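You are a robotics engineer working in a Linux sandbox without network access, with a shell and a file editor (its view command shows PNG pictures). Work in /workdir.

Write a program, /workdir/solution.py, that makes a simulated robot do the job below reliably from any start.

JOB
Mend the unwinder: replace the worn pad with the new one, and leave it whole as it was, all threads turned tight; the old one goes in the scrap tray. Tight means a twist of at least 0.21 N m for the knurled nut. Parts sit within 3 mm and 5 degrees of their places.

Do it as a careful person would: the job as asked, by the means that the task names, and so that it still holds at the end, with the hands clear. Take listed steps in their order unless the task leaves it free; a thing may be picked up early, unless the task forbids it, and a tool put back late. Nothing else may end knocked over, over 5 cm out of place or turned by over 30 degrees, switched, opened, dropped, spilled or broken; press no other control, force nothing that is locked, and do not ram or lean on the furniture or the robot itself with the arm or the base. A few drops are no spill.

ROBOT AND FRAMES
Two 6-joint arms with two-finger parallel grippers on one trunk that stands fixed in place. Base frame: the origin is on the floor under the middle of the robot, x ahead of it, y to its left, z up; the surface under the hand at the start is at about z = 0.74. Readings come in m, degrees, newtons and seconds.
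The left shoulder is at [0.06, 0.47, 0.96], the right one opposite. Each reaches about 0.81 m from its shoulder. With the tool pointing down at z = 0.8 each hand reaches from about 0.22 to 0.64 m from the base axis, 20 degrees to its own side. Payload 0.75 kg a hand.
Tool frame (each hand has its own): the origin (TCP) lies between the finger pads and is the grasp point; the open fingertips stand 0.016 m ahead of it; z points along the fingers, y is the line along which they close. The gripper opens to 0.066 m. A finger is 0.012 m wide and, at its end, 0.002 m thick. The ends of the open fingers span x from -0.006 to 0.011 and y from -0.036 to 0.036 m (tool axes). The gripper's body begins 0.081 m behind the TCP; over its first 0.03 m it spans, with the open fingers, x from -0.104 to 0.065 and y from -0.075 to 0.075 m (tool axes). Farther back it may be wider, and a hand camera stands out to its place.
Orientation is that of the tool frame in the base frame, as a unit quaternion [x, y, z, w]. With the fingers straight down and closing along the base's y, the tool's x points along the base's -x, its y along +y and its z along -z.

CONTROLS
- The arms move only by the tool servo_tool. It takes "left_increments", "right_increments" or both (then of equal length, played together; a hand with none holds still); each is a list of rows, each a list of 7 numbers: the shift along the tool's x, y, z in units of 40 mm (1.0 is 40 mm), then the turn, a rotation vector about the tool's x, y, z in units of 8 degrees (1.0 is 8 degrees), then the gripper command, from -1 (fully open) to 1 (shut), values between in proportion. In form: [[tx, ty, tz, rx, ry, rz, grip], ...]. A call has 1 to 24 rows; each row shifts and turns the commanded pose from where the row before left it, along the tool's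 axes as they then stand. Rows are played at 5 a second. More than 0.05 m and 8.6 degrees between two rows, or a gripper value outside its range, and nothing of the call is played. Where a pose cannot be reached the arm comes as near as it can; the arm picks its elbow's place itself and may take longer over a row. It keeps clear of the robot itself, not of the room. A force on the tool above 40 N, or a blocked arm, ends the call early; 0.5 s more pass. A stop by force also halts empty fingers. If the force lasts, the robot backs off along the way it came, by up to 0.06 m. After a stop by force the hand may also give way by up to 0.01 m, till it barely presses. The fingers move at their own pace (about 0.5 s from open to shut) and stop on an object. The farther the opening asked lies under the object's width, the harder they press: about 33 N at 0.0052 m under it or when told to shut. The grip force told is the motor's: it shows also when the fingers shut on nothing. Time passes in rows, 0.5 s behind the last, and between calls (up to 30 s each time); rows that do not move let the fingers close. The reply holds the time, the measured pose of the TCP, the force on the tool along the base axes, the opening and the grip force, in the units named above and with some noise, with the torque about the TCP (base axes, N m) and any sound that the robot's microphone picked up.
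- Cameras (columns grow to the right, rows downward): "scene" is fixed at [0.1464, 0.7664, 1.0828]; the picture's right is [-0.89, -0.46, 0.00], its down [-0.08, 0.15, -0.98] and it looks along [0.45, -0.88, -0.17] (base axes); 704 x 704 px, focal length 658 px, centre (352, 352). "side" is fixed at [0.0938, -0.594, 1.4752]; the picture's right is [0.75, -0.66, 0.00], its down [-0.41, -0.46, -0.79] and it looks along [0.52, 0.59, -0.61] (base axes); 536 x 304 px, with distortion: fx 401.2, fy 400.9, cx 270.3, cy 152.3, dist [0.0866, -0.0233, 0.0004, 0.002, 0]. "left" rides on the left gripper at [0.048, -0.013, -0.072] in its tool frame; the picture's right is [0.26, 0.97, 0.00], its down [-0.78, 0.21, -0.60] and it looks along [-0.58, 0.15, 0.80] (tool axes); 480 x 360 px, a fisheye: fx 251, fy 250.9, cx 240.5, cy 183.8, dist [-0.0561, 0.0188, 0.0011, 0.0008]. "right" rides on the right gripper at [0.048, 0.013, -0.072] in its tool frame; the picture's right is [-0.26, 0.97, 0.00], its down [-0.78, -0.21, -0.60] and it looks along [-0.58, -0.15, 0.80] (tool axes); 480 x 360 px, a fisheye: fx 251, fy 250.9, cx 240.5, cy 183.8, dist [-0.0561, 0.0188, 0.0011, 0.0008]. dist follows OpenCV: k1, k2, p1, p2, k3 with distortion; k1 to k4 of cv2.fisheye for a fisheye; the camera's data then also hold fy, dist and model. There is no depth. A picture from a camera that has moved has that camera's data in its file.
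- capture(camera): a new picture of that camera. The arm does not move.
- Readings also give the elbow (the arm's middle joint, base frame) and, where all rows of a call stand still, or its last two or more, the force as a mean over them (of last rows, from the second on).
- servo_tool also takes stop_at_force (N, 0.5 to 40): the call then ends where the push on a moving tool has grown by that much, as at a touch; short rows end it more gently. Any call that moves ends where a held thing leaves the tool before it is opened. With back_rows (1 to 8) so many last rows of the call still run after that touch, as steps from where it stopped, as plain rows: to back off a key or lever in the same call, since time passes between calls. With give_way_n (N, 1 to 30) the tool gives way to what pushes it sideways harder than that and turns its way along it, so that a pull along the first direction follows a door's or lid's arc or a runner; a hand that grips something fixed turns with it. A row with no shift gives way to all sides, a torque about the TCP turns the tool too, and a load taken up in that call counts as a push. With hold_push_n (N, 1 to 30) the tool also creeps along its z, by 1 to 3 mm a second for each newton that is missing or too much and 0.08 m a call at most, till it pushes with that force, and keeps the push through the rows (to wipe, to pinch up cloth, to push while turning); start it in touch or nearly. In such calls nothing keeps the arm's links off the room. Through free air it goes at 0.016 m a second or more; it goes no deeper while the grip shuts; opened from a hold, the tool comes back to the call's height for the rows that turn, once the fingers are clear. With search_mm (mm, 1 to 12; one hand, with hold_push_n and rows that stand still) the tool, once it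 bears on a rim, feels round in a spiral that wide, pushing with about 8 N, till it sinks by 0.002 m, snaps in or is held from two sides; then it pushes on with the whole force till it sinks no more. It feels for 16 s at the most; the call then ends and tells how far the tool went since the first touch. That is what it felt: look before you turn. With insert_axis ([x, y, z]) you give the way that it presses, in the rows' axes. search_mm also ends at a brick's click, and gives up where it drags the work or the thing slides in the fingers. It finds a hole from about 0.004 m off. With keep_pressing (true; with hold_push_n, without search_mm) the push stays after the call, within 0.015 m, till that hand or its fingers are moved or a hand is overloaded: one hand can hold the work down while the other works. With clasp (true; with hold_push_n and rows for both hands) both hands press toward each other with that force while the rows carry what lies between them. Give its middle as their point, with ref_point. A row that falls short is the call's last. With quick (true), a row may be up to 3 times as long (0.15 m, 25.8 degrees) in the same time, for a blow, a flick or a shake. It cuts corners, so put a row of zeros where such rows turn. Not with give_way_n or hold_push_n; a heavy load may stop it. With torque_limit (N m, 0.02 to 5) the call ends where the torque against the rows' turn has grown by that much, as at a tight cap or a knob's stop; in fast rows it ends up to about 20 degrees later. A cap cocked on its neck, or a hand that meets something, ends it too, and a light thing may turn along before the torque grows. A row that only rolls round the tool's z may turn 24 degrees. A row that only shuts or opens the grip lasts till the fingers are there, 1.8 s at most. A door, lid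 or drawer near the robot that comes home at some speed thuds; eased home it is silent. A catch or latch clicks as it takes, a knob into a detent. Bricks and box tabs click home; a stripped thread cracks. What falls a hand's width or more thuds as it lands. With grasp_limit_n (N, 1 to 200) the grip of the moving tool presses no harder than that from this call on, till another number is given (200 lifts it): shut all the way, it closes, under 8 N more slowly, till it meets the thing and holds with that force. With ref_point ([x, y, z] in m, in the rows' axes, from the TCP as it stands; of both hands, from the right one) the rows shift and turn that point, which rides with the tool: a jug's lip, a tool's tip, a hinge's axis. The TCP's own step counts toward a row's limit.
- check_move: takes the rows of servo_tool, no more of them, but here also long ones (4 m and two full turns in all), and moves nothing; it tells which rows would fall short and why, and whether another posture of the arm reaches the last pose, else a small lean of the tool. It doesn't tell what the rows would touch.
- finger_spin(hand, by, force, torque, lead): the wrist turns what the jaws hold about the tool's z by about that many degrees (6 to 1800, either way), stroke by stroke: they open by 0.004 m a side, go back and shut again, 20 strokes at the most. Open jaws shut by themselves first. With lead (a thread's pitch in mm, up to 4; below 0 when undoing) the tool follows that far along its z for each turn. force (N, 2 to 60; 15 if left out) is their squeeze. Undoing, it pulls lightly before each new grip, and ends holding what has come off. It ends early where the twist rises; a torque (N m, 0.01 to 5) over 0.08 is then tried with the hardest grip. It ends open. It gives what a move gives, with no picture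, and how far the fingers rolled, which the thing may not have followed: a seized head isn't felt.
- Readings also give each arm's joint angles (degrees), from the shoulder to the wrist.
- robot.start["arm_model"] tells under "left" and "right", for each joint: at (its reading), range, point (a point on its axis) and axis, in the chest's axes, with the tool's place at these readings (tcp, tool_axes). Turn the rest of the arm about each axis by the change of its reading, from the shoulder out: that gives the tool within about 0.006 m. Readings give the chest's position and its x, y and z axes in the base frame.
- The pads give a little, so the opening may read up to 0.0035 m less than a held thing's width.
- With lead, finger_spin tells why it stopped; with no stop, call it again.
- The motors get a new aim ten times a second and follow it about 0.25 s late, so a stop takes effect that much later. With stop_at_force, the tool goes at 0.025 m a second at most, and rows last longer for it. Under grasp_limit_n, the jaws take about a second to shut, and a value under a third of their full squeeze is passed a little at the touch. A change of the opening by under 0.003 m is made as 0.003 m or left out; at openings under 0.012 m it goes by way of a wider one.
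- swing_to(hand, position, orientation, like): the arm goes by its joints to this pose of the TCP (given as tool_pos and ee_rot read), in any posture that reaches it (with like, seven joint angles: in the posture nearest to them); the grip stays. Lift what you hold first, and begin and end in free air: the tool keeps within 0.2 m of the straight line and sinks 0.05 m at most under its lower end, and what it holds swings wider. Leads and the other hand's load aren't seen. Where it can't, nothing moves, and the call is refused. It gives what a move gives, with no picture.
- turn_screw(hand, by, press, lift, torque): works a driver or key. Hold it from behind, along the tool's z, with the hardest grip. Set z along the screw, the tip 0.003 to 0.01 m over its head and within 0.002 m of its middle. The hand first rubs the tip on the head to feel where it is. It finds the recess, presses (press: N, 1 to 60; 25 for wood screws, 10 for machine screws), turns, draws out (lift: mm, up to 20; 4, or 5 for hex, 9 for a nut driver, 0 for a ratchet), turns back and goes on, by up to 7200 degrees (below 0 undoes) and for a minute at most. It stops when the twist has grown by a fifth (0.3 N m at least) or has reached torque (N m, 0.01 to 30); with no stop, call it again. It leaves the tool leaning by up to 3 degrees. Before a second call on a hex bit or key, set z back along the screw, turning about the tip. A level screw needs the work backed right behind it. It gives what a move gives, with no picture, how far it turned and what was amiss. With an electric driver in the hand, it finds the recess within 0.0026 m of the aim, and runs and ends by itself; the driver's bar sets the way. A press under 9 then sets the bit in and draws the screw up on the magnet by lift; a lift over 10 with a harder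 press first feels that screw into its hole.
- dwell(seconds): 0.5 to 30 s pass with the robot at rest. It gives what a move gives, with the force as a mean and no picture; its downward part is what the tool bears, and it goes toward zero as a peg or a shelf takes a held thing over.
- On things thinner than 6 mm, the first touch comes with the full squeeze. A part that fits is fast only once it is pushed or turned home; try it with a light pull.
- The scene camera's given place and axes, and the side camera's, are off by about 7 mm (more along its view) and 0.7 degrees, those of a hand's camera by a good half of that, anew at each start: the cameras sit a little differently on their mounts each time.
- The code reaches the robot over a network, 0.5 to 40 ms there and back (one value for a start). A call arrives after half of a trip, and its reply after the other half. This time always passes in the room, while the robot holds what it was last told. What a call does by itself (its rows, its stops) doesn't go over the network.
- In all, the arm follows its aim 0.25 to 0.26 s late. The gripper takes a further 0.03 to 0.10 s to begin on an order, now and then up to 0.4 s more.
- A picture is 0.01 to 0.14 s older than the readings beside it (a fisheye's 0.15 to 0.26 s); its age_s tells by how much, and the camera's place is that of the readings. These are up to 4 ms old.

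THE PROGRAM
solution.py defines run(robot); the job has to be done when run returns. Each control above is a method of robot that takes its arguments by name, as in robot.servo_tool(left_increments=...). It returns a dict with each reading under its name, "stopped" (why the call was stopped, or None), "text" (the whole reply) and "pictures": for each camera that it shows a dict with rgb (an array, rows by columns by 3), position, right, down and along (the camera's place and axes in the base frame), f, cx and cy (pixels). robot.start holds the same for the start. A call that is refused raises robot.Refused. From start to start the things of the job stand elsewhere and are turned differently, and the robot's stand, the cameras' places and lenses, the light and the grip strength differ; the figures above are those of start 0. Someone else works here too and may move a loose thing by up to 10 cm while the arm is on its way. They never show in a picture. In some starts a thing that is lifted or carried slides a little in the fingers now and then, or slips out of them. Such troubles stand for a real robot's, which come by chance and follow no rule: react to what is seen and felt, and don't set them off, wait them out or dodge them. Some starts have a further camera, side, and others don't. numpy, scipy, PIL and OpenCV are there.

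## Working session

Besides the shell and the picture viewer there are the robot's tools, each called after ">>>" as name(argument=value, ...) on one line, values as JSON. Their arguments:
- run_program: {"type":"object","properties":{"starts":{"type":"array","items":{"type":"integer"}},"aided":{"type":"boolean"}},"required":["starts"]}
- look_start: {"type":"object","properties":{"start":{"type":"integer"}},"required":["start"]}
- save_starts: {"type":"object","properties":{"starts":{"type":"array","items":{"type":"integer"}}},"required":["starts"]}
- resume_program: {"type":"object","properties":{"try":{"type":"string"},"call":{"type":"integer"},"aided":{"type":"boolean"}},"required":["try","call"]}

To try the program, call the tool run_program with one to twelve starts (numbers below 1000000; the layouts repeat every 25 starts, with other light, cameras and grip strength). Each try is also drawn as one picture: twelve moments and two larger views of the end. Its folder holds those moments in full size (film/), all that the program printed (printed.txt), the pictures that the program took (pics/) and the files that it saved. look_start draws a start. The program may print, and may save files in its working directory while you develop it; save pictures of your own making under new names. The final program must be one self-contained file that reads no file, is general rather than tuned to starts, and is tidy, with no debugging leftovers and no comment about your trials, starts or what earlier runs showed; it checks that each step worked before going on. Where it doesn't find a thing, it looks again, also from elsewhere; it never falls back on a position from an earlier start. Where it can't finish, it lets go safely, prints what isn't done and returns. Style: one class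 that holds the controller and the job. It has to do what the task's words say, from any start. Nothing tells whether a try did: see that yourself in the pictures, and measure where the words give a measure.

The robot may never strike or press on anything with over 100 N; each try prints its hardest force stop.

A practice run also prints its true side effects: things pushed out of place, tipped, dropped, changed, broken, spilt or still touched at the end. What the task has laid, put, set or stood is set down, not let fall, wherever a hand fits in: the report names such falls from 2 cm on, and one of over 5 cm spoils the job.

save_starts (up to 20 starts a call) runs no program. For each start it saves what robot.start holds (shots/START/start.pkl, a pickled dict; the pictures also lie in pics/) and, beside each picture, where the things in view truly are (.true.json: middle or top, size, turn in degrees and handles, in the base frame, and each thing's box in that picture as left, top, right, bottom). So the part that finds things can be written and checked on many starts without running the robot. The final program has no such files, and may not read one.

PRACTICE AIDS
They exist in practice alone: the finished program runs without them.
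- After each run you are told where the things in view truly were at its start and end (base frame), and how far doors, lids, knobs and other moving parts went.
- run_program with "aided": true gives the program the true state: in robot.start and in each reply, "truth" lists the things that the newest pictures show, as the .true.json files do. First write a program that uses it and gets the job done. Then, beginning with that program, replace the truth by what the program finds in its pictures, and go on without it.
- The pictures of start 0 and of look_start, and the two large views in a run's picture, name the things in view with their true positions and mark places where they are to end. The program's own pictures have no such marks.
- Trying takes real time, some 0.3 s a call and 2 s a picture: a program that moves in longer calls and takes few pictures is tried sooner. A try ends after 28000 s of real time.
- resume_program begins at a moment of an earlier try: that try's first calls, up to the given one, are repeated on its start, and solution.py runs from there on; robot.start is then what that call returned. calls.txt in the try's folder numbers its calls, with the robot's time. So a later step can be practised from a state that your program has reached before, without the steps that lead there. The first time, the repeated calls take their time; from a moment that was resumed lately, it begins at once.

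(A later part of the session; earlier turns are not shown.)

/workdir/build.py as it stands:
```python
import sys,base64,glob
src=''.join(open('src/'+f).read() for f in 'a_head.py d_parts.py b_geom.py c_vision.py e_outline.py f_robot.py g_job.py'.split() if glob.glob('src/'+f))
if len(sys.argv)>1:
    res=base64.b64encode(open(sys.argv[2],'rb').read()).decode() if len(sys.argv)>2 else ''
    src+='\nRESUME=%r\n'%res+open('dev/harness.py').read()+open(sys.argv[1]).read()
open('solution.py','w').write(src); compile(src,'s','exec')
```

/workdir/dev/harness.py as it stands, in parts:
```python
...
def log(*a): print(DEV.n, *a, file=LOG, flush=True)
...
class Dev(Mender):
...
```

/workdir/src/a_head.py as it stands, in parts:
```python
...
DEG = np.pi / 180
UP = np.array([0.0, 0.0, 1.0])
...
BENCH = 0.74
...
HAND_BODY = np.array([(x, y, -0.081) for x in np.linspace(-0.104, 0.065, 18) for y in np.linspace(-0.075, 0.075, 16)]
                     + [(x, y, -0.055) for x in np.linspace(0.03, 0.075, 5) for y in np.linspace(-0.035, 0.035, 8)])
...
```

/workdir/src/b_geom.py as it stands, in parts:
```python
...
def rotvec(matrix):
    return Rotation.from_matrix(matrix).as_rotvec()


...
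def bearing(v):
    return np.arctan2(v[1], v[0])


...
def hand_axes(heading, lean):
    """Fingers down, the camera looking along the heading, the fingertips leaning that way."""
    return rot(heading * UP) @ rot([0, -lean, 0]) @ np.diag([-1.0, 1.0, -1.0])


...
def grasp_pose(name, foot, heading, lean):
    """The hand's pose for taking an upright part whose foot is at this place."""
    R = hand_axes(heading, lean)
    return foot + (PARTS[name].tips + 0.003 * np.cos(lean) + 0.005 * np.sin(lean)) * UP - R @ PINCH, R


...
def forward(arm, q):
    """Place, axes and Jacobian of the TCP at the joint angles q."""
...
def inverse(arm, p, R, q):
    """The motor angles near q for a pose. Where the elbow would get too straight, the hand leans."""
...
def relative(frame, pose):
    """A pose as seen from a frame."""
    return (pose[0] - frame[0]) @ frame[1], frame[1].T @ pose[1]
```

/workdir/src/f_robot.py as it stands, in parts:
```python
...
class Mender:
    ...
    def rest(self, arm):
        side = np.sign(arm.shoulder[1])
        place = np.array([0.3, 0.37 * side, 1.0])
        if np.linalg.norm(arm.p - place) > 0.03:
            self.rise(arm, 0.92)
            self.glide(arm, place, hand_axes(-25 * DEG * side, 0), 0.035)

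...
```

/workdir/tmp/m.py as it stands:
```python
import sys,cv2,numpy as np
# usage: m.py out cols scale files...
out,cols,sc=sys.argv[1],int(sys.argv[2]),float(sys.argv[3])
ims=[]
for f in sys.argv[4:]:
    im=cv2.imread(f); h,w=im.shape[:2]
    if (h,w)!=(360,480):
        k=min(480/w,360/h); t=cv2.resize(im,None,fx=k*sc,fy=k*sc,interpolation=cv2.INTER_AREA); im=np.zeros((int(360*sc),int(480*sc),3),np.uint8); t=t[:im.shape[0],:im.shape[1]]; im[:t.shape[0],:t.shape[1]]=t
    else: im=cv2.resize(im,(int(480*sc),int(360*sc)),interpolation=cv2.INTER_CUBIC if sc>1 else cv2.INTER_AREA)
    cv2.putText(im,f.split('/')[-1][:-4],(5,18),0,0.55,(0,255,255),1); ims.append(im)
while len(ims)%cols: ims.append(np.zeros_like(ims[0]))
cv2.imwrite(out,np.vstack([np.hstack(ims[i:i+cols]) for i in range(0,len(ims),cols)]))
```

```bash
cd /workdir; grep -E "press|feel" runs/019_start9/log.txt | awk '$1>348' | sed 's/  */ /g' | cut -c1-120 | head -30; python3 tmp/m.py tmp/a.png 3 0.5 runs/019_start3/v545_0.jpg runs/019_start3/v558_0.jpg runs/019_start3/v562_0.jpg runs/019_start3/v172_0.jpg runs/019_start3/v189_0.jpg runs/019_start9/v341_0.jpg; ls runs/019_start9/film
```

```text
364 press p [244.02 101.55 770.63] moved [ 1.67 -0.52 -3.48] lag [ 1.76 -0.62 0.09] F [1.0, -2.3, 3.5]
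365 press p [243.64 101.36 770.03] moved [-0.38 -0.19 -0.6 ] lag [ 1.48 -0.91 3.06] F [1.5, -2.4, 3.5]
366 feel False to [241.97 102.47 759.84] short [ 2.1 -0.78 10.27]
379 press p [242.17 101.99 768.22] moved [-0.32 -1.89 -3.68] lag [-0.21 -1.47 0.32] F [-2.7, 6.6, 3.3]
380 press p [243.09 100.55 767.02] moved [ 0.92 -1.44 -1.2 ] lag [ 0.82 -2.5 3.12] F [-4.5, 5.5, 4.9]
381 press p [243.5 100.03 767.2 ] moved [ 0.41 -0.52 0.18] lag [ 1.34 -2.6 7.29] F [0.0, 0.5, 3.5]
382 feel False to [242.16 102.62 759.91] short [ 0.76 -4.67 11.95]
397 press p [241.89 102.97 769.27] moved [-0.61 0.67 -4.85] lag [-0.49 0.61 -1.3 ] F [-2.2, 2.0, 3.8]
398 press p [242.81 102.29 767.3 ] moved [ 0.92 -0.68 -1.97] lag [ 0.56 -0.13 0.27] F [-1.9, 3.2, 3.7]
399 press p [242.87 103.32 766.6 ] moved [ 0.06 1.03 -0.7 ] lag [0.75 0.84 3.11] F [-3.8, 7.3, 3.0]
400 feel False to [242. 102.55 759.95] short [0.72 0.72 7.85]
412 press p [241.96 102.5 769.13] moved [-0.22 -0.01 -3.28] lag [-0.21 0.04 -0.09] F [-2.6, 5.5, 2.6]
413 press p [241.32 103.26 766.31] moved [-0.63 0.76 -2.83] lag [-0.82 0.85 0.26] F [-3.2, 5.5, 5.7]
414 press p [241.32 103.27 766.22] moved [-0. 0. -0.09] lag [-0.81 0.91 3.36] F [-3.1, 6.2, 5.5]
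415 feel False to [242.11 102.31 759.68] short [-1.76 3.09 6.29]
429 press p [242.12 101.94 770.06] moved [-0.38 -0.47 -2.35] lag [-0.25 -0.51 0.83] F [-2.6, 5.1, 4.5]
430 press p [242.08 102.07 768.46] moved [-0.04 0.13 -1.6 ] lag [-0.16 -0.42 2.41] F [-0.7, -0.4, 3.8]
431 press p [242.08 101.98 768.46] moved [-0. -0.09 0. ] lag [-0.02 -0.55 5.59] F [-0.8, 0.5, 3.0]
432 feel False to [241.96 102.57 759.7 ] short [-1.33 2.41 8.81]
444 press p [242.17 103.74 770.06] moved [-1.09 1.67 -3.76] lag [-0.8 1.56 -0.21] F [-3.3, 6.5, 3.0]
445 press p [242.21 103.66 767.81] moved [ 0.04 -0.08 -2.25] lag [-0.46 1.38 1.09] F [-0.6, 1.4, 3.2]
446 press p [241.43 104.06 767.79] moved [-0.78 0.4 -0.02] lag [-0.94 1.67 4.62] F [-0.8, 0.6, 2.7]
447 feel False to [242.08 102.5 759.62] short [-2.94 6.49 7.87]
459 press p [241.7 103.46 768. ] moved [-0.53 1. -4.91] lag [-0.48 0.98 -1.61] F [-3.7, 7.2, 2.0]
460 press p [241.5 103.13 767. ] moved [-0.2 -0.33 -1. ] lag [-0.63 0.62 0.68] F [-2.5, 2.8, 2.5]
461 press p [241.11 105.43 766.07] moved [-0.39 2.3 -0.93] lag [-0.97 2.9 3.04] F [-3.9, 4.8, 2.2]
462 feel False to [242.03 102.56 759.74] short [-2.78 6.24 5.74]
474 press p [242.84 102.78 769.95] moved [ 0.63 0.58 -2.09] lag [0.61 0.54 1.01] F [-0.2, -2.3, 4.0]
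475 press p [241.96 103.84 767.07] moved [-0.88 1.06 -2.88] lag [-0.29 1.56 1.22] F [-1.9, 4.8, 3.4]
476 press p [242.35 103.35 767.15] moved [ 0.39 -0.49 0.08] lag [0.08 1.02 4.39] F [-1.1, 2.9, 2.8]
00_0s.png
01_23s.png
02_60s.png
03_83s.png
04_108s.png
05_153s.png
06_191s.png
07_265s.png
08_334s.png
09_411s.png
10_561s.png
11_613s.png
```

View /workdir/tmp/a.png

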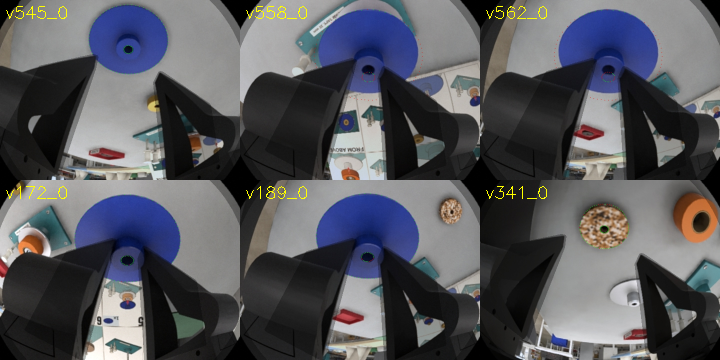

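View /workdir/runs/019_start9/film.png

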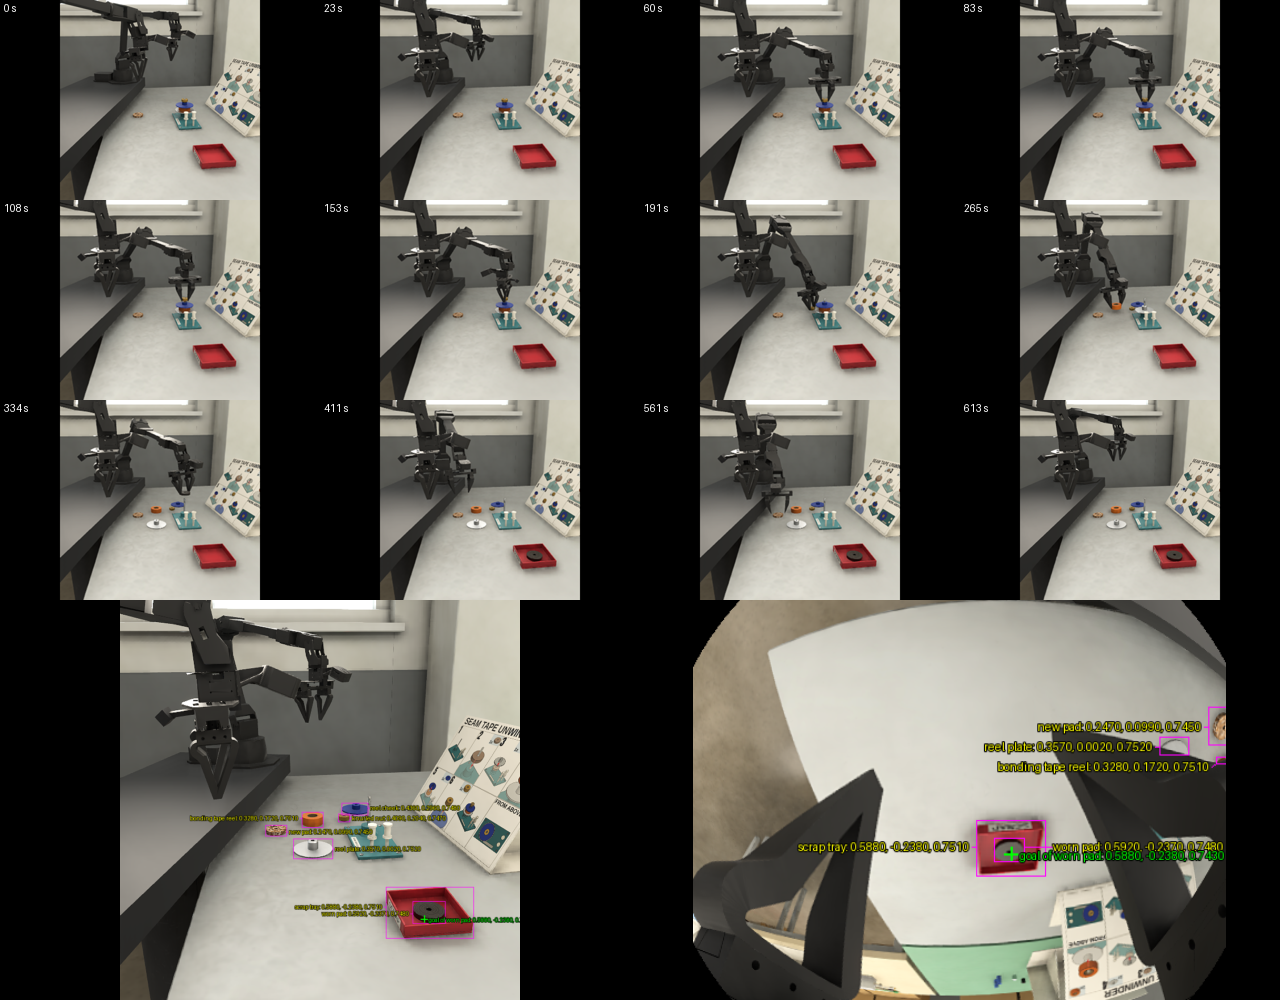

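```bash
cd /workdir; cat > dev/e13.py <<'E'
def rows_to(arm,qs):
    out=[]; last=arm.q
    for q in qs:
        s,t=relative(forward(arm,last),forward(arm,q)); out.append(np.r_[s/0.04,rotvec(t)/(8*DEG),-1].tolist()); last=q
    return out
def run(robot):
    m=Dev(robot); w=m.arms[0]; m.rest(m.arms[1]); m.rest(w)
    first=True
    for foot in ([0.242,0.103],[0.22,0.1],[0.26,0.1],[0.242,0.0],[0.22,0.25],[0.22,0.0]):
      foot=np.r_[foot,BENCH]; st=bearing(foot-w.shoulder)
      for lean in (4,12,22):
        o=''
        for off in range(-90,91,15):
            p,R=grasp_pose('new pad',foot,st+off*DEG,lean*DEG)
            q1=inverse(w,p+0.13*UP,hand_axes(st,0),w.q); q2=inverse(w,p+0.13*UP,R,q1); q3=inverse(w,p,R,q2)
            r=robot.check_move(left_increments=rows_to(w,[q1,q2,q3]))
            if first or (off in(-15,0) and lean==12): log(off,lean,{k:v for k,v in r.items()}); first=False
            fingers=np.vstack([HAND_BODY])@R.T+p
            o+=' %d:%s(%.0f)'%(off,'X' if 'short' in r['text'] and 'no row' not in r['text'].lower() else '.',fingers[:,0].min()*1e3)
        log(foot,lean,o)
E
python3 build.py dev/e13.py
```

```text
(no output)
```

>>> run_program(starts=[9])

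```text
start 9: the program ran to its end; ended at 9 s after 236 calls; force stops 0; side effects: none; picture: runs/020_start9/film.png
truly, at the start (base frame, m): new pad middle [0.247, 0.099, 0.745], turned -41.0 degrees; reel plate middle [0.479, 0.095, 0.794], turned -75.0 degrees; bonding tape reel middle [0.479, 0.095, 0.797], turned -75.0 degrees; reel cheek middle [0.479, 0.095, 0.816], turned -75.0 degrees; knurled nut middle [0.479, 0.095, 0.832], turned -75.0 degrees; scrap tray top [0.587, -0.239, 0.743], turned -75.0 degrees; scrap tray middle [0.587, -0.239, 0.751], turned -75.0 degrees; leaflet middle [0.749, 0.157, 0.873], turned -72.0 degrees
truly, at the end (base frame, m): new pad middle [0.247, 0.099, 0.745], turned -41.0 degrees; reel plate middle [0.479, 0.095, 0.794], turned -75.0 degrees; bonding tape reel middle [0.479, 0.095, 0.797], turned -75.0 degrees; reel cheek middle [0.479, 0.095, 0.816], turned -75.0 degrees; knurled nut middle [0.479, 0.095, 0.832], turned -75.0 degrees; scrap tray top [0.587, -0.239, 0.743], turned -75.0 degrees; scrap tray middle [0.587, -0.239, 0.751], turned -75.0 degrees
```

```bash
cd /workdir; cut -c1-520 runs/020_start9/log.txt | head -40
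```

```text
1 glide r [ 300. -370. 1000.] err [-0.99 -0.85  1.33] [ 0.43 -0.57  0.19] dq [-28.65 -30.28  35.04  -0.17  -5.2  -53.42] qerr [-0.23 -0.76  0.42  0.19 -0.34 -0.46] F [6.5, 2.2, 0.4]
2 glide l [ 300.  370. 1000.] err [ 0.69 -1.54  3.36] [-0.48 -0.66  0.05] dq [ -8.7  -26.54  33.89  -0.01  -7.91 -33.46] qerr [ 0.11 -0.43 -0.26  0.2  -0.09  0.13] F [7.1, -3.6, 2.2]
2 -90 4 {'stopped': None, 'text': 'every row is in reach', 'every row is in reach': '', 'pictures': {}}
2 [0.24 0.1  0.74] 4  -90:.(118) -75:.(117) -60:X(124) -45:.(139) -30:X(161) -15:X(155) 0:X(145) 15:X(141) 30:.(144) 45:.(154) 60:.(164) 75:.(161) 90:.(148)
2 -15 12 {'stopped': None, 'text': "left hand would fall short: row 3 (row 3: the arm would meet the robot's body; short by 0.028 m and 0.0 degrees; no clear posture reaches the last pose from here; it does with the tool turned by [-3.0, 14.0, -3.0] degrees about the base axes)", 'left hand would fall short': "row 3 (row 3: the arm would meet the robot's body; short by 0.028 m and 0.0 degrees; no clear posture reaches the last pose from here; it does with the tool turned by [-3.0, 14.0, -3.0] degrees about the base
2 0 12 {'stopped': None, 'text': "left hand would fall short: row 3 (row 3: the arm would meet the robot's body; short by 0.039 m and 0.0 degrees; no clear posture reaches the last pose from here; it does with the tool turned by [-6.0, 13.0, -3.0] degrees about the base axes)", 'left hand would fall short': "row 3 (row 3: the arm would meet the robot's body; short by 0.039 m and 0.0 degrees; no clear posture reaches the last pose from here; it does with the tool turned by [-6.0, 13.0, -3.0] degrees about the base a
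2 [0.24 0.1  0.74] 12  -90:.(132) -75:.(128) -60:.(132) -45:.(143) -30:X(162) -15:X(153) 0:X(140) 15:X(133) 30:X(135) 45:X(143) 60:X(156) 75:X(150) 90:.(138)
2 [0.24 0.1  0.74] 22  -90:.(151) -75:.(144) -60:.(144) -45:.(150) -30:X(163) -15:X(150) 0:X(134) 15:X(125) 30:X(124) 45:X(131) 60:X(146) 75:X(137) 90:X(126)
2 [0.22 0.1  0.74] 4  -90:X(97) -75:X(94) -60:X(99) -45:X(113) -30:X(134) -15:X(136) 0:X(124) 15:X(119) 30:X(121) 45:X(130) 60:X(141) 75:X(140) 90:X(128)
2 -15 12 {'stopped': None, 'text': "left hand would fall short: row 3 (row 3: the arm would meet the robot's body; short by 0.077 m and 0.0 degrees; no clear posture reaches the last pose from here; it does with the tool turned by [-4.0, 29.0, -6.0] degrees about the base axes)", 'left hand would fall short': "row 3 (row 3: the arm would meet the robot's body; short by 0.077 m and 0.0 degrees; no clear posture reaches the last pose from here; it does with the tool turned by [-4.0, 29.0, -6.0] degrees about the base
2 0 12 {'stopped': None, 'text': "left hand would fall short: row 3 (row 3: the arm would meet the robot's body; short by 0.075 m and 0.0 degrees; no clear posture reaches the last pose from here; it does with the tool turned by [-12.0, 27.0, -7.0] degrees about the base axes)", 'left hand would fall short': "row 3 (row 3: the arm would meet the robot's body; short by 0.075 m and 0.0 degrees; no clear posture reaches the last pose from here; it does with the tool turned by [-12.0, 27.0, -7.0] degrees about the base
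2 [0.22 0.1  0.74] 12  -90:.(111) -75:X(106) -60:X(108) -45:X(119) -30:X(136) -15:X(134) 0:X(120) 15:X(112) 30:X(112) 45:X(119) 60:X(133) 75:X(131) 90:X(118)
2 [0.22 0.1  0.74] 22  -90:.(131) -75:.(123) -60:X(121) -45:X(126) -30:X(138) -15:X(132) 0:X(115) 15:X(104) 30:X(102) 45:X(107) 60:X(120) 75:X(118) 90:X(106)
2 [0.26 0.1  0.74] 4  -90:.(135) -75:.(135) -60:.(143) -45:.(159) -30:.(182) -15:.(171) 0:.(162) 15:.(159) 30:.(163) 45:.(174) 60:.(183) 75:.(177) 90:.(165)
2 -15 12 {'stopped': None, 'text': 'every row is in reach', 'every row is in reach': '', 'pictures': {}}
2 0 12 {'stopped': None, 'text': 'every row is in reach', 'every row is in reach': '', 'pictures': {}}
2 [0.26 0.1  0.74] 12  -90:.(149) -75:.(146) -60:.(151) -45:.(164) -30:.(183) -15:.(169) 0:.(156) 15:.(151) 30:.(153) 45:.(163) 60:X(175) 75:.(166) 90:.(155)
2 [0.26 0.1  0.74] 22  -90:.(167) -75:.(161) -60:.(162) -45:.(170) -30:.(183) -15:.(166) 0:X(150) 15:X(142) 30:X(143) 45:X(151) 60:X(166) 75:X(153) 90:.(144)
2 [0.24 0.   0.74] 4  -90:.(121) -75:.(116) -60:X(120) -45:X(133) -30:.(152) -15:X(160) 0:X(148) 15:X(142) 30:.(142) 45:.(150) 60:.(162) 75:.(163) 90:.(152)
2 -15 12 {'stopped': None, 'text': "left hand would fall short: row 3 (row 3: the arm would meet the robot's body; short by 0.005 m and 0.0 degrees; no clear posture reaches the last pose from here; it does with the tool turned by [-2.0, 15.0, -3.0] degrees about the base axes)", 'left hand would fall short': "row 3 (row 3: the arm would meet the robot's body; short by 0.005 m and 0.0 degrees; no clear posture reaches the last pose from here; it does with the tool turned by [-2.0, 15.0, -3.0] degrees about the base
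2 0 12 {'stopped': None, 'text': "left hand would fall short: row 3 (row 3: the arm would meet the robot's body; short by 0.038 m and 0.0 degrees; no clear posture reaches the last pose from here; it does with the tool turned by [-5.0, 14.0, -3.0] degrees about the base axes)", 'left hand would fall short': "row 3 (row 3: the arm would meet the robot's body; short by 0.038 m and 0.0 degrees; no clear posture reaches the last pose from here; it does with the tool turned by [-5.0, 14.0, -3.0] degrees about the base a
2 [0.24 0.   0.74] 12  -90:.(135) -75:.(128) -60:.(130) -45:X(139) -30:X(155) -15:X(159) 0:X(143) 15:X(135) 30:X(133) 45:X(139) 60:X(152) 75:X(155) 90:X(141)
2 [0.24 0.   0.74] 22  -90:.(154) -75:.(145) -60:.(143) -45:.(147) -30:X(158) -15:X(158) 0:X(139) 15:X(127) 30:X(123) 45:X(128) 60:X(140) 75:X(143) 90:X(129)
2 [0.22 0.25 0.74] 4  -90:X(94) -75:X(98) -60:X(110) -45:X(130) -30:X(138) -15:X(126) 0:X(120) 15:X(120) 30:X(128) 45:X(140) 60:X(141) 75:X(130) 90:X(121)
2 -15 12 {'stopped': None, 'text': "left hand would fall short: row 3 (row 3: the arm would meet the robot's body; short by 0.078 m and 0.0 degrees; no clear posture reaches the last pose from here; it does with the tool turned by [-10.0, 27.0, -7.0] degrees about the base axes)", 'left hand would fall short': "row 3 (row 3: the arm would meet the robot's body; short by 0.078 m and 0.0 degrees; no clear posture reaches the last pose from here; it does with the tool turned by [-10.0, 27.0, -7.0] degrees about the ba
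2 0 12 {'stopped': None, 'text': "left hand would fall short: row 3 (row 3: the arm would meet the robot's body; short by 0.074 m and 0.0 degrees; no clear posture reaches the last pose from here; it does with the tool turned by [5.0, 29.0, -4.0] degrees about the base axes)", 'left hand would fall short': "row 3 (row 3: the arm would meet the robot's body; short by 0.074 m and 0.0 degrees; no clear posture reaches the last pose from here; it does with the tool turned by [5.0, 29.0, -4.0] degrees about the base axe
2 [0.22 0.25 0.74] 12  -90:X(106) -75:X(108) -60:X(117) -45:X(133) -30:X(137) -15:X(122) 0:X(113) 15:X(111) 30:X(117) 45:X(130) 60:X(133) 75:X(119) 90:X(112)
2 [0.22 0.25 0.74] 22  -90:.(123) -75:X(121) -60:X(125) -45:X(136) -30:X(136) -15:X(117) 0:X(105) 15:X(101) 30:X(106) 45:X(118) 60:X(121) 75:X(107) 90:X(102)
2 [0.22 0.   0.74] 4  -90:.(100) -75:X(94) -60:X(97) -45:X(108) -30:X(127) -15:X(141) 0:X(127) 15:X(120) 30:X(120) 45:X(126) 60:X(139) 75:X(142) 90:X(132)
2 -15 12 {'stopped': None, 'text': "left hand would fall short: row 3 (row 3: the arm would meet the robot's body; short by 0.075 m and 0.0 degrees; no clear posture reaches the last pose from here; it does with the tool turned by [-2.0, 29.0, -6.0] degrees about the base axes)", 'left hand would fall short': "row 3 (row 3: the arm would meet the robot's body; short by 0.075 m and 0.0 degrees; no clear posture reaches the last pose from here; it does with the tool turned by [-2.0, 29.0, -6.0] degrees about the base
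2 0 12 {'stopped': None, 'text': "left hand would fall short: row 3 (row 3: the arm would meet the robot's body; short by 0.075 m and 0.0 degrees; no clear posture reaches the last pose from here; it does with the tool turned by [-9.0, 28.0, -6.0] degrees about the base axes)", 'left hand would fall short': "row 3 (row 3: the arm would meet the robot's body; short by 0.075 m and 0.0 degrees; no clear posture reaches the last pose from here; it does with the tool turned by [-9.0, 28.0, -6.0] degrees about the base a
2 [0.22 0.   0.74] 12  -90:.(114) -75:X(107) -60:X(107) -45:X(115) -30:X(130) -15:X(140) 0:X(123) 15:X(114) 30:X(111) 45:X(116) 60:X(128) 75:X(134) 90:X(121)
2 [0.22 0.   0.74] 22  -90:.(134) -75:.(124) -60:X(121) -45:X(124) -30:X(134) -15:X(139) 0:X(119) 15:X(107) 30:X(102) 45:X(105) 60:X(115) 75:X(123) 90:X(109)
```

```bash
cd /workdir; ls; wc -l src/*; cat build.py; cat src/g_job.py
```

```text
build.py
dev
pics
runs
shots
solution.py
src
start0
tmp
   56 src/a_head.py
  135 src/b_geom.py
  202 src/c_vision.py
   18 src/d_parts.py
  149 src/e_outline.py
  218 src/f_robot.py
  464 src/g_job.py
 1242 total
import sys,base64,glob
src=''.join(open('src/'+f).read() for f in 'a_head.py d_parts.py b_geom.py c_vision.py e_outline.py f_robot.py g_job.py'.split() if glob.glob('src/'+f))
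if len(sys.argv)>1:
    res=base64.b64encode(open(sys.argv[2],'rb').read()).decode() if len(sys.argv)>2 else ''
    src+='\nRESUME=%r\n'%res+open('dev/harness.py').read()+open(sys.argv[1]).read()
open('solution.py','w').write(src); compile(src,'s','exec')

    def survey(self):
        """Find the unwinder, calibrate both arms on it, and find the new pad and the tray."""
        pictures = self.robot.start["pictures"]
        views = [make_view(picture) for picture in pictures.values()]
        for arm in self.arms:
            if not self.find_mount(arm, pictures[arm.hand]):
                self.rest(arm)
                self.find_mount(arm, self.call("capture", camera=arm.hand)["pictures"][arm.hand])
        self.find_unwinder(views)
        self.worker = self.nearest(self.unwinder[0])
        for arm in (self.other(self.worker), self.worker):
            self.rest(self.other(arm))
            for distance, side, height, lean in VIEWPOINTS:
                self.view_from(arm, self.unwinder[0], distance, side * DEG, height, lean * DEG)
                views.insert(0, self.look(arm))
                self.sight_unwinder(arm, views[0])
        if len(self.worker.sightings) < 3:
            raise Unfinished("the hand's camera does not make out the unwinder")
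        self.spindle = self.unwinder[0]
        self.lying["new pad"] = self.spindle * [1, 1, 0] + BENCH * UP
        self.search("new pad", *views)
        self.find_tray(self.spindle, *views)
        for view in views:
            self.note_bare_bench(view)

    def find_unwinder(self, views):
        best = max(map(spot_unwinder, views), key=lambda found: found[0])
        for arm in self.arms:
            for heading in (0, -40, 40):
                if best[0] < 0.3:
                    self.rest(self.other(arm))
                    self.glide(arm, np.array([0.33, 0.3 * arm.shoulder[1], 1.05]), hand_axes(heading * DEG, 0))
                    best = spot_unwinder(self.look(arm))
        if best[0] < 0.3:
            raise Unfinished("the unwinder was not found")
        self.unwinder = best[1:]

    def note_bare_bench(self, view):
        pixels = project(view, self.bench)
        plain = colour(view, "grey") * (1 - view.blind) * (abs(view.light - 1) < 0.35)
        self.bare |= (sample(plain, pixels) > 0.7) & (unit(view.p - self.bench)[..., 2] > 0.4)

    def spot(self, view, name, span, rise=0.0006):
        """Look for a part on the bench, within this span of where it was last seen."""
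        fit = spot_part(view, name, np.r_[self.lying[name][:2], BENCH], span, self.screens(name), rise)
        if fit:
            self.lying[name] = fit.p
        return bool(fit)

    def tour(self, near):
        """Pictures of the bench round a place, from ever farther off and with either hand."""
        first = self.nearest(near)
        for arm in (first, self.other(first)):
            self.rest(self.other(arm))
            for offset in [0 * UP] + [0.16 * level(angle * DEG) for angle in range(0, 360, 60)]:
                target = near + offset
                if target[0] > 0.2:
                    self.view_from(arm, target, 0.04, 0, 0.93, 0)
                    yield self.look(arm)

    def search(self, name, *views):
        """Look for a part in these pictures and then in new ones, till two of them show it at the same place."""
        near, places = np.r_[self.lying[name][:2], BENCH], []
        for view in chain(views, self.tour(near)):
            fit = spot_part(view, name, near, 0.3, self.screens(name), 0.003)
            if fit and any(apart(fit.p, place) < 0.015 for place in places):
                self.lying[name] = np.r_[fit.p[:2], BENCH]
                return
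            places += [fit.p] if fit else []
        raise Unfinished(f"the {name} was not found")

    def confirm(self, arm, name, rise=0.0006):
        """See where a part lies that the hand has just let go of."""
        view = self.look(arm)
        if not self.spot(view, name, 0.03, rise):
            self.search(name, view)

    def find_tray(self, near, *views):
        self.tray = next(filter(None, (spot_tray(view, near, 0.5) for view in chain(views, self.tour(near)))), None)
        if not self.tray:
            raise Unfinished("the scrap tray was not found")

    def sight_spindle(self):
        """Measure the spindle's place anew, from just over it."""
        view = self.look(self.worker)
        fit = fit_outline(view, unwinder_outline(self.stack), *self.unwinder, 0.003, 0.3 * DEG)
        if fit.count > 50 and fit.share > 0.7:
            self.spindle = fit.p
        return view

    # ------------------------------------------------------------ finding room

    def behind(self, p):
        """How far a place lies behind the unwinder, where the leaflet stands."""
        return (p - self.unwinder[0]) @ level(bearing(self.unwinder[0]))

    def blocks(self, besides):
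        """What stands on the bench besides this part, as upright cylinders: x, y, radius, height."""
        own = [(x, y, 0.014, BASE_Z) for x in np.linspace(-0.05, 0.115, 12) for y in np.linspace(-0.039, 0.039, 6)]
        own += [(x, y, ROLLER_RADIUS, ROLLER_TOP) for x, y in ROLLERS] + [(0, 0, 0.02, 0.032), (0, 0, 0.005, SPINDLE_TOP)]
        p, R = self.unwinder
        blocks = [(*(p + R @ [x, y, 0])[:2], radius, height) for x, y, radius, height in own]
        feet = {name: self.seat(name) for name in self.stack} | self.lying
        blocks += [(*foot[:2], radius, foot[2] - BENCH + top)
                   for name, foot in feet.items() if name != besides for radius, _, top in PARTS[name].body]
        if self.tray:
            blocks.append((*self.tray.p[:2], 1.4 * TRAY_HALF, TRAY_TOP))
        return np.array(blocks)

    def screens(self, besides):
        """The same things as cylinders that hide what lies behind them."""
        return [(x, y, radius, BENCH, BENCH + top) for x, y, radius, top in self.blocks(besides) if radius < TRAY_HALF]

    def free_spot(self, arm, name, shared):
        """A bare place on the bench for a part. Those that both hands reach are kept for passing parts on."""
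        blocks = np.vstack([self.blocks(name)] + [(*spot[:2], 0.03, 0.02) for spot in self.spoilt_spots])
        reach, other = (np.linalg.norm((self.bench - a.shoulder)[..., :2], axis=2) for a in (arm, self.other(arm)))
        room = np.linalg.norm(self.bench[..., None, :2] - blocks[:, :2], axis=3) - blocks[:, 2] - blocks[:, 3] / 2
        bare = 0.01 * cv2.distanceTransform(self.bare.astype(np.uint8), cv2.DIST_L2, 3)
        radius = PARTS[name].body[0][0]
        faults = [20 * (radius + 0.02 - room.min(2)), radius + 0.04 - room.min(2), 3 * (radius + 0.03 - bare),
                  10 * (reach - 0.55), 2 * (0.39 - reach), 10 * (0.27 - self.bench[..., 0]), 10 * self.behind(self.bench),
                  10 * (other - 0.57) if shared else 0.3 * (0.64 - other)]
        cost = np.maximum(faults, 0).sum(0) + 0.02 * np.linalg.norm(self.bench - self.spindle, axis=2)
        return self.bench.reshape(-1, 3)[cost.argmin()]

    def plan_grasp(self, arm, name, foot):
        """The heading and lean that let a hand take a part from the bench most easily."""
        blocks, straight, options = self.blocks(name), bearing(foot - arm.shoulder), []
        for offset in range(-90, 91, 15):
            for lean in (12, 4, 22):
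                grasp = straight + offset * DEG, lean * DEG
                p, R = grasp_pose(name, foot, *grasp)
                gap = min(clearance(p + height * UP, R, jaw_width(name), blocks) for height in (0, 0.015))
                options.append((abs(offset) + 2 * abs(lean - 12) + 2e4 * max(0, 0.004 - gap)
                                + 4e3 * max(0, 0.014 - gap), grasp))
        for _, grasp in sorted(options):
            p, R = grasp_pose(name, foot, *grasp)
            q = inverse(arm, p, R, inverse(arm, p + 0.1 * UP, hand_axes(straight, 0), arm.q))
            if q[2] > LEAST_ELBOW + 5 * DEG and q[4] > 13 * DEG and abs(q[3]) < 45 * DEG:
                return grasp
        return None

    # ------------------------------------------------------------ taking and leaving parts

    def seat(self, name):
        """Where the foot of a part comes to rest on the spindle; the nut rests on the thread."""
        return self.spindle + (THREAD_TOP if name == "nut" else PARTS[name].seat) * UP

    def close_on(self, arm, name, foot, heading, lean):
        """Lower the open hand round a part and grip it; tells whether the fingers hold it."""
        p, R = grasp_pose(name, foot, heading, lean)
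        over = p + (PARTS[name].body[-1][2] - PARTS[name].tips + 0.005) * UP
        self.settle(arm, over, R, 0.001, 0.01)
        if self.feel(arm, p + 0.001 * UP, R) or arm.p[2] < p[2] + 0.003:
            self.settle(arm, p, R, 0.0008)
            self.set_jaws(arm, 0, PARTS[name].force)
            if -0.005 < arm.opening - PARTS[name].width < 0.002:
                arm.load = Record(name=name, lean=lean, pose=relative((arm.p, arm.R), (foot, np.eye(3))))
                return True
        self.let_go(arm, name)
        return False

    def let_go(self, arm, name):
        arm.load = None
        self.set_jaws(arm, jaw_width(name))
        self.glide(arm, arm.p + 0.035 * UP, step=0.008)

    def pull_off(self, name):
        """Take the topmost part off the spindle."""
        arm, grasp = self.worker, (bearing(self.spindle - self.worker.shoulder), 12 * DEG)
        p, R = grasp_pose(name, self.seat(name), *grasp)
        self.rest(self.other(arm))
        self.set_jaws(arm, jaw_width(name))
        self.travel(arm, p, R)
        self.settle(arm, np.r_[p[:2], max(LOOK_HEIGHT, p[2] + 0.025)], R, 0.002)
        self.sight_spindle()
        if self.close_on(arm, name, self.seat(name), *grasp):
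            self.stack.remove(name)
            if name != "nut" or self.feel(arm, arm.p + 0.012 * UP, R):
                self.rise(arm)
            else:
                self.let_go(arm, name)
                self.stack.append(name)
                self.unscrew(THREAD_TOP - THREAD_PITCH)

    def pick_up(self, arm, name):
        """Take a part from the bench if it still lies where it was last seen, with the other hand if need be."""
        foot = self.lying[name]
        grasp = self.plan_grasp(arm, name, foot)
        if not grasp:
            arm = self.other(arm)
            grasp = self.plan_grasp(arm, name, foot)
        if not grasp:
            raise Unfinished(f"the {name} is out of reach")
        self.rest(self.other(arm))
        p, R = grasp_pose(name, foot, *grasp)
        self.set_jaws(arm, jaw_width(name))
        self.travel(arm, p, R)
        view = self.look(arm)
        if not self.spot(view, name, 0.02):
            return self.search(name, view)
        if apart(self.lying[name], foot) > 0.008:
            return None
        self.glide(arm, grasp_pose(name, self.lying[name], *grasp)[0] + 0.045 * UP, R, 0.015)
        if self.spot(self.look(arm), name, 0.008) and self.close_on(arm, name, self.lying[name], *grasp):
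            del self.lying[name]
            self.rise(arm)

    def check_load(self, arm):
        """Measure how a part sits in the fingers; tells whether it still sits about as it was taken."""
        load, view = arm.load, self.look(arm, at_load=True)
        p, R = compose((arm.p, arm.R), load.pose)
        fit = fit_part(view, load.name, p, R, 0.002, 1.5 * DEG)
        if not fit:
            return False
        load.pose = relative((arm.p, arm.R), (fit.p, fit.R))
        return np.linalg.norm(fit.p - p) < 0.003 and fit.R[:, 2] @ R[:, 2] > np.cos(3 * DEG)

    def holding(self, arm, foot):
        """The hand's pose that holds its part upright with the foot at this place."""
        R = hand_axes(bearing(foot - arm.shoulder), arm.load.lean)
        R = rot(np.cross(R @ arm.load.pose[1][:, 2], UP)) @ R
        return foot - R @ arm.load.pose[0], R

    def set_down(self, arm, p, R):
        """Lower a part till it bears, at about this pose of the hand, and let go of it there."""
        self.glide(arm, p + 0.045 * UP, R, 0.015)
        self.settle(arm, p + 0.03 * UP, R, 0.002, 0.008)
        self.feel(arm, p - 0.012 * UP, R)
        if arm.p[2] > p[2] + 0.004:
            self.feel(arm, p - 0.012 * UP, R)
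        if arm.p[2] > p[2] + 0.004:
            self.rise(arm)
            return False
        self.let_go(arm, arm.load.name)
        return True

    def park(self, arm, shared=False):
        name = arm.load.name
        spot = self.free_spot(arm, name, shared)
        self.travel(arm, *self.holding(arm, spot))
        self.check_load(arm)
        if not self.set_down(arm, *self.holding(arm, spot)):
            self.spoilt_spots.append(spot)
            return False
        self.lying[name] = spot
        self.confirm(arm, name)
        return True

    def find_entry(self, arm, p, R):
        """Line a part up over what it slides on, at this pose, and lower it; tells whether it went on."""
        self.settle(arm, p + 0.003 * UP, R, 0.0006, 0.008)
        q = arm.q.copy()
        for _ in range(4):
            q[1] += 0.003 / apart(arm.p, arm.shoulder)
            self.press(arm, q)
            if arm.p[2] < p[2] - 0.0025:
                return True
        self.ease_off(arm)
        return False

    def slip_on(self, arm):
        """Put the part in the hand on the spindle and take it down to its seat."""
        name = arm.load.name
        hub = self.seat("plate") + PARTS["plate"].body[1][2] * UP
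        entry = hub if name == "reel" else self.spindle + SPINDLE_TOP * UP
        self.travel(arm, *self.holding(arm, entry))
        for nudge in NUDGES:
            self.settle(arm, *self.holding(arm, self.spindle + (SPINDLE_TOP + 0.008) * UP), 0.0015, 0.008)
            if not self.check_load(arm):
                break
            if self.find_entry(arm, *self.holding(arm, entry + nudge)):
                p, R = self.holding(arm, self.seat(name))
                for _ in range(8):
                    self.feel(arm, np.r_[arm.p[:2], p[2] - 0.007], R)
                    if arm.p[2] < p[2] + 0.004:
                        self.ease_off(arm)
                        self.let_go(arm, name)
                        self.stack.append(name)
                        return self.is_seated(name)
                break
        self.rise(arm)
        self.park(arm)
        return False

    def height_on_spindle(self, name, near):
        """The height of a part's foot over the bench, if a picture shows it level on the spindle near that height."""
        view, top = self.look(self.worker), PARTS[name].body[0][2]
        fit = fit_part(view, name, self.spindle + near * UP, np.eye(3), 0.004, 1.5 * DEG, SPINDLE_TOP - near)
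        if not fit or fit.R[2, 2] < np.cos(4 * DEG):
            return None
        ray = fit.p + top * UP - view.p
        p = view.p + ray * ((self.spindle - view.p)[:2] @ ray[:2]) / (ray[:2] @ ray[:2]) - top * UP
        return p[2] - self.spindle[2] if np.linalg.norm(p - fit.p) < 0.006 else None

    def is_seated(self, name):
        seat = self.seat(name)[2] - self.spindle[2]
        return abs((self.height_on_spindle(name, seat) or 0) - seat) < 0.004

    def in_tray(self, arm):
        """The hand's pose for leaving its part in the tray. At full stretch the hand leans, and the part with it."""
        foot = np.r_[self.tray.p[:2], BENCH + TRAY_FLOOR]
        p, R = self.holding(arm, foot)
        for _ in range(4):
            R = true_forward(arm, inverse(arm, p, R, arm.q))[1]
            tilt = np.hypot(*(R @ arm.load.pose[1])[:2, 2])
            p = foot + PARTS[arm.load.name].body[0][0] * tilt * UP - R @ arm.load.pose[0]
        return p, R

    def scrap(self, arm):
        """Lay the part in the hand in the tray, if that still stands where it was last seen."""
        name, near = arm.load.name, self.tray.p
        self.rest(self.other(arm))
        self.travel(arm, *self.in_tray(arm))
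        self.check_load(arm)
        self.find_tray(near, self.look(arm))
        if apart(self.tray.p, near) > 0.03:
            return False
        self.rest(self.other(arm))
        self.travel(arm, *self.in_tray(arm))
        if not self.set_down(arm, *self.in_tray(arm)):
            return False
        self.lying[name] = self.tray.p
        self.confirm(arm, name, 0.003)
        return abs((self.lying[name] - self.tray.p) @ self.tray.R)[:2].max() < TRAY_HALF - 0.015

    def move(self, name, arm, put):
        """Bring a part to where `put` leaves it, by way of the other hand if this one does not reach it."""
        for _ in range(12):
            taker = next((hand for hand in self.arms if hand.load), None)
            try:
                if taker is arm and put(arm):
                    return
                if taker and taker is not arm:
                    self.park(taker, shared=True)
                elif not taker and name in self.stack:
                    self.pull_off(name)
                elif not taker:
                    self.pick_up(arm, name)
            except Lost:
                self.recover(name)
        raise Unfinished(f"the {name} could not be brought to its place")

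    def recover(self, name):
        """Find a part again that has slipped out of the fingers."""
        arm = next(hand for hand in self.arms if hand.load)
        self.lying[name] = np.r_[arm.p[:2], BENCH]
        self.let_go(arm, name)
        self.rise(arm)
        if apart(arm.p, self.spindle) < 0.03 and self.is_seated(name):
            del self.lying[name]
            self.stack.append(name)
        else:
            self.search(name, self.look(arm))

    # ------------------------------------------------------------ the nut

    def come_over_nut(self):
        arm = self.worker
        R = hand_axes(bearing(self.spindle - arm.shoulder), 0)
        p = self.spindle + (SPINDLE_TOP + 0.012) * UP - R @ NUT_PINCH
        self.rest(self.other(arm))
        self.set_jaws(arm, NUT_JAWS)
        self.travel(arm, p, R)
        self.settle(arm, p, R, 0.002)
        self.sight_spindle()

    def grip_nut(self, height, turn, force):
        """Roll the open hand to that turn, measure the nut's height near this one and grip it; gives that height."""
        arm = self.worker
        R = hand_axes(bearing(self.spindle - arm.shoulder) + turn, 0)
        self.set_jaws(arm, NUT_JAWS)
        self.roll(arm, arm.spin * (inverse(arm, arm.p, R, np.r_[arm.q[:5], arm.spin * turn])[5] - arm.q[5]))
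        measured = self.height_on_spindle("nut", height)
        height = np.clip(measured or height, PARTS["nut"].seat, THREAD_TOP)
        self.settle(arm, self.spindle + (height + 0.005) * UP - R @ NUT_PINCH, R, 0.0008, 0.008)
        self.set_jaws(arm, 0, force)
        return height

    def unscrew(self, height=PARTS["nut"].seat):
        """Turn the nut up, stroke by stroke, till a whole stroke has begun at the thread's end."""
        self.come_over_nut()
        for _ in range(10):
            height = self.grip_nut(height, -STROKE / 2, 200)
            self.roll(self.worker, STROKE)
            if height > THREAD_TOP - THREAD_PITCH / 2:
                break
            height += THREAD_PITCH * STROKE / (2 * np.pi)
        self.leave_nut()

    def screw_on(self):
        """Run the nut down with a light grip, till it meets the cheek."""
        arm, height = self.worker, THREAD_TOP
        self.come_over_nut()
        for stroke_number in range(12):
            height = self.grip_nut(height, STROKE / 2, 15 if stroke_number else 200)
            self.press(arm, inverse(arm, arm.p - 0.002 * UP, arm.R, arm.q))
            if not self.roll(arm, -STROKE, torque_limit=0.15) and height < PARTS["nut"].seat + 1.5 * THREAD_PITCH:
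                break
            self.ease_off(arm)
            height -= THREAD_PITCH * STROKE / (2 * np.pi)

    def tighten(self):
        """Turn the nut on in small steps, till it steadily takes about twice the twist that is asked for."""
        arm, seat, twists = self.worker, PARTS["nut"].seat, [0.0]
        step = [np.r_[np.zeros(5), 3 * DEG]] + [np.zeros(6)] * 3
        for attempt in range(5):
            self.grip_nut(seat, 70 * DEG, 200)
            readings = []
            while len(readings) < 45 and max(twists) < TWIST_AIM - 0.03 * attempt:
                self.play(arm, step)
                readings.append(self.state[arm.hand + "_ft_torque"][2])
                twists.append(sum(readings[-4:]) / 4)
            if len(readings) < 45:
                break
        self.leave_nut()
        if max(twists) < TWIST_AIM - 0.12 or (self.height_on_spindle("nut", seat) or seat) > seat + 0.0025:
            raise Unfinished("the nut did not draw tight")

    def leave_nut(self):
        self.let_go(self.worker, "nut")
        self.roll(self.worker, -self.worker.spin * self.worker.q[5])

    # ------------------------------------------------------------ the job

    def discard_pad(self):
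        reached = apart(self.tray.p, self.worker.shoulder) < 0.6
        self.move("worn pad", self.worker if reached else self.nearest(self.tray.p), self.scrap)

    def withdraw(self):
        """Set down whatever is still held, and take the hands away."""
        for arm in self.arms:
            with suppress(Unfinished, Lost, self.robot.Refused):
                for _ in range(3):
                    if arm.load:
                        self.park(arm)
        for arm in self.arms:
            arm.load = None
        for arm in self.arms:
            self.set_jaws(arm, max(arm.opening, NUT_JAWS))
            self.rest(arm)

    def mend(self):
        steps = [("find the things", self.survey), ("undo the nut", self.unscrew)]
        steps += [(f"take off the {name}", lambda name=name: self.move(name, self.worker, self.park))
                  for name in ("nut", "cheek", "reel", "plate")]
        steps += [("scrap the worn pad", self.discard_pad)]
        steps += [(f"fit the {name}", lambda name=name: self.move(name, self.worker, self.slip_on))
                  for name in ("new pad", "plate", "reel", "cheek", "nut")]
        steps += [("screw the nut on", self.screw_on), ("tighten the nut", self.tighten)]
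        try:
            while steps:
                steps[0][1]()
                del steps[0]
            print("The unwinder is mended.")
        except (Unfinished, self.robot.Refused) as reason:
            print(f"Stopped: {reason}. Not done: {', '.join(label for label, _ in steps)}.")
        self.withdraw()


def run(robot):
    Mender(robot).mend()
```

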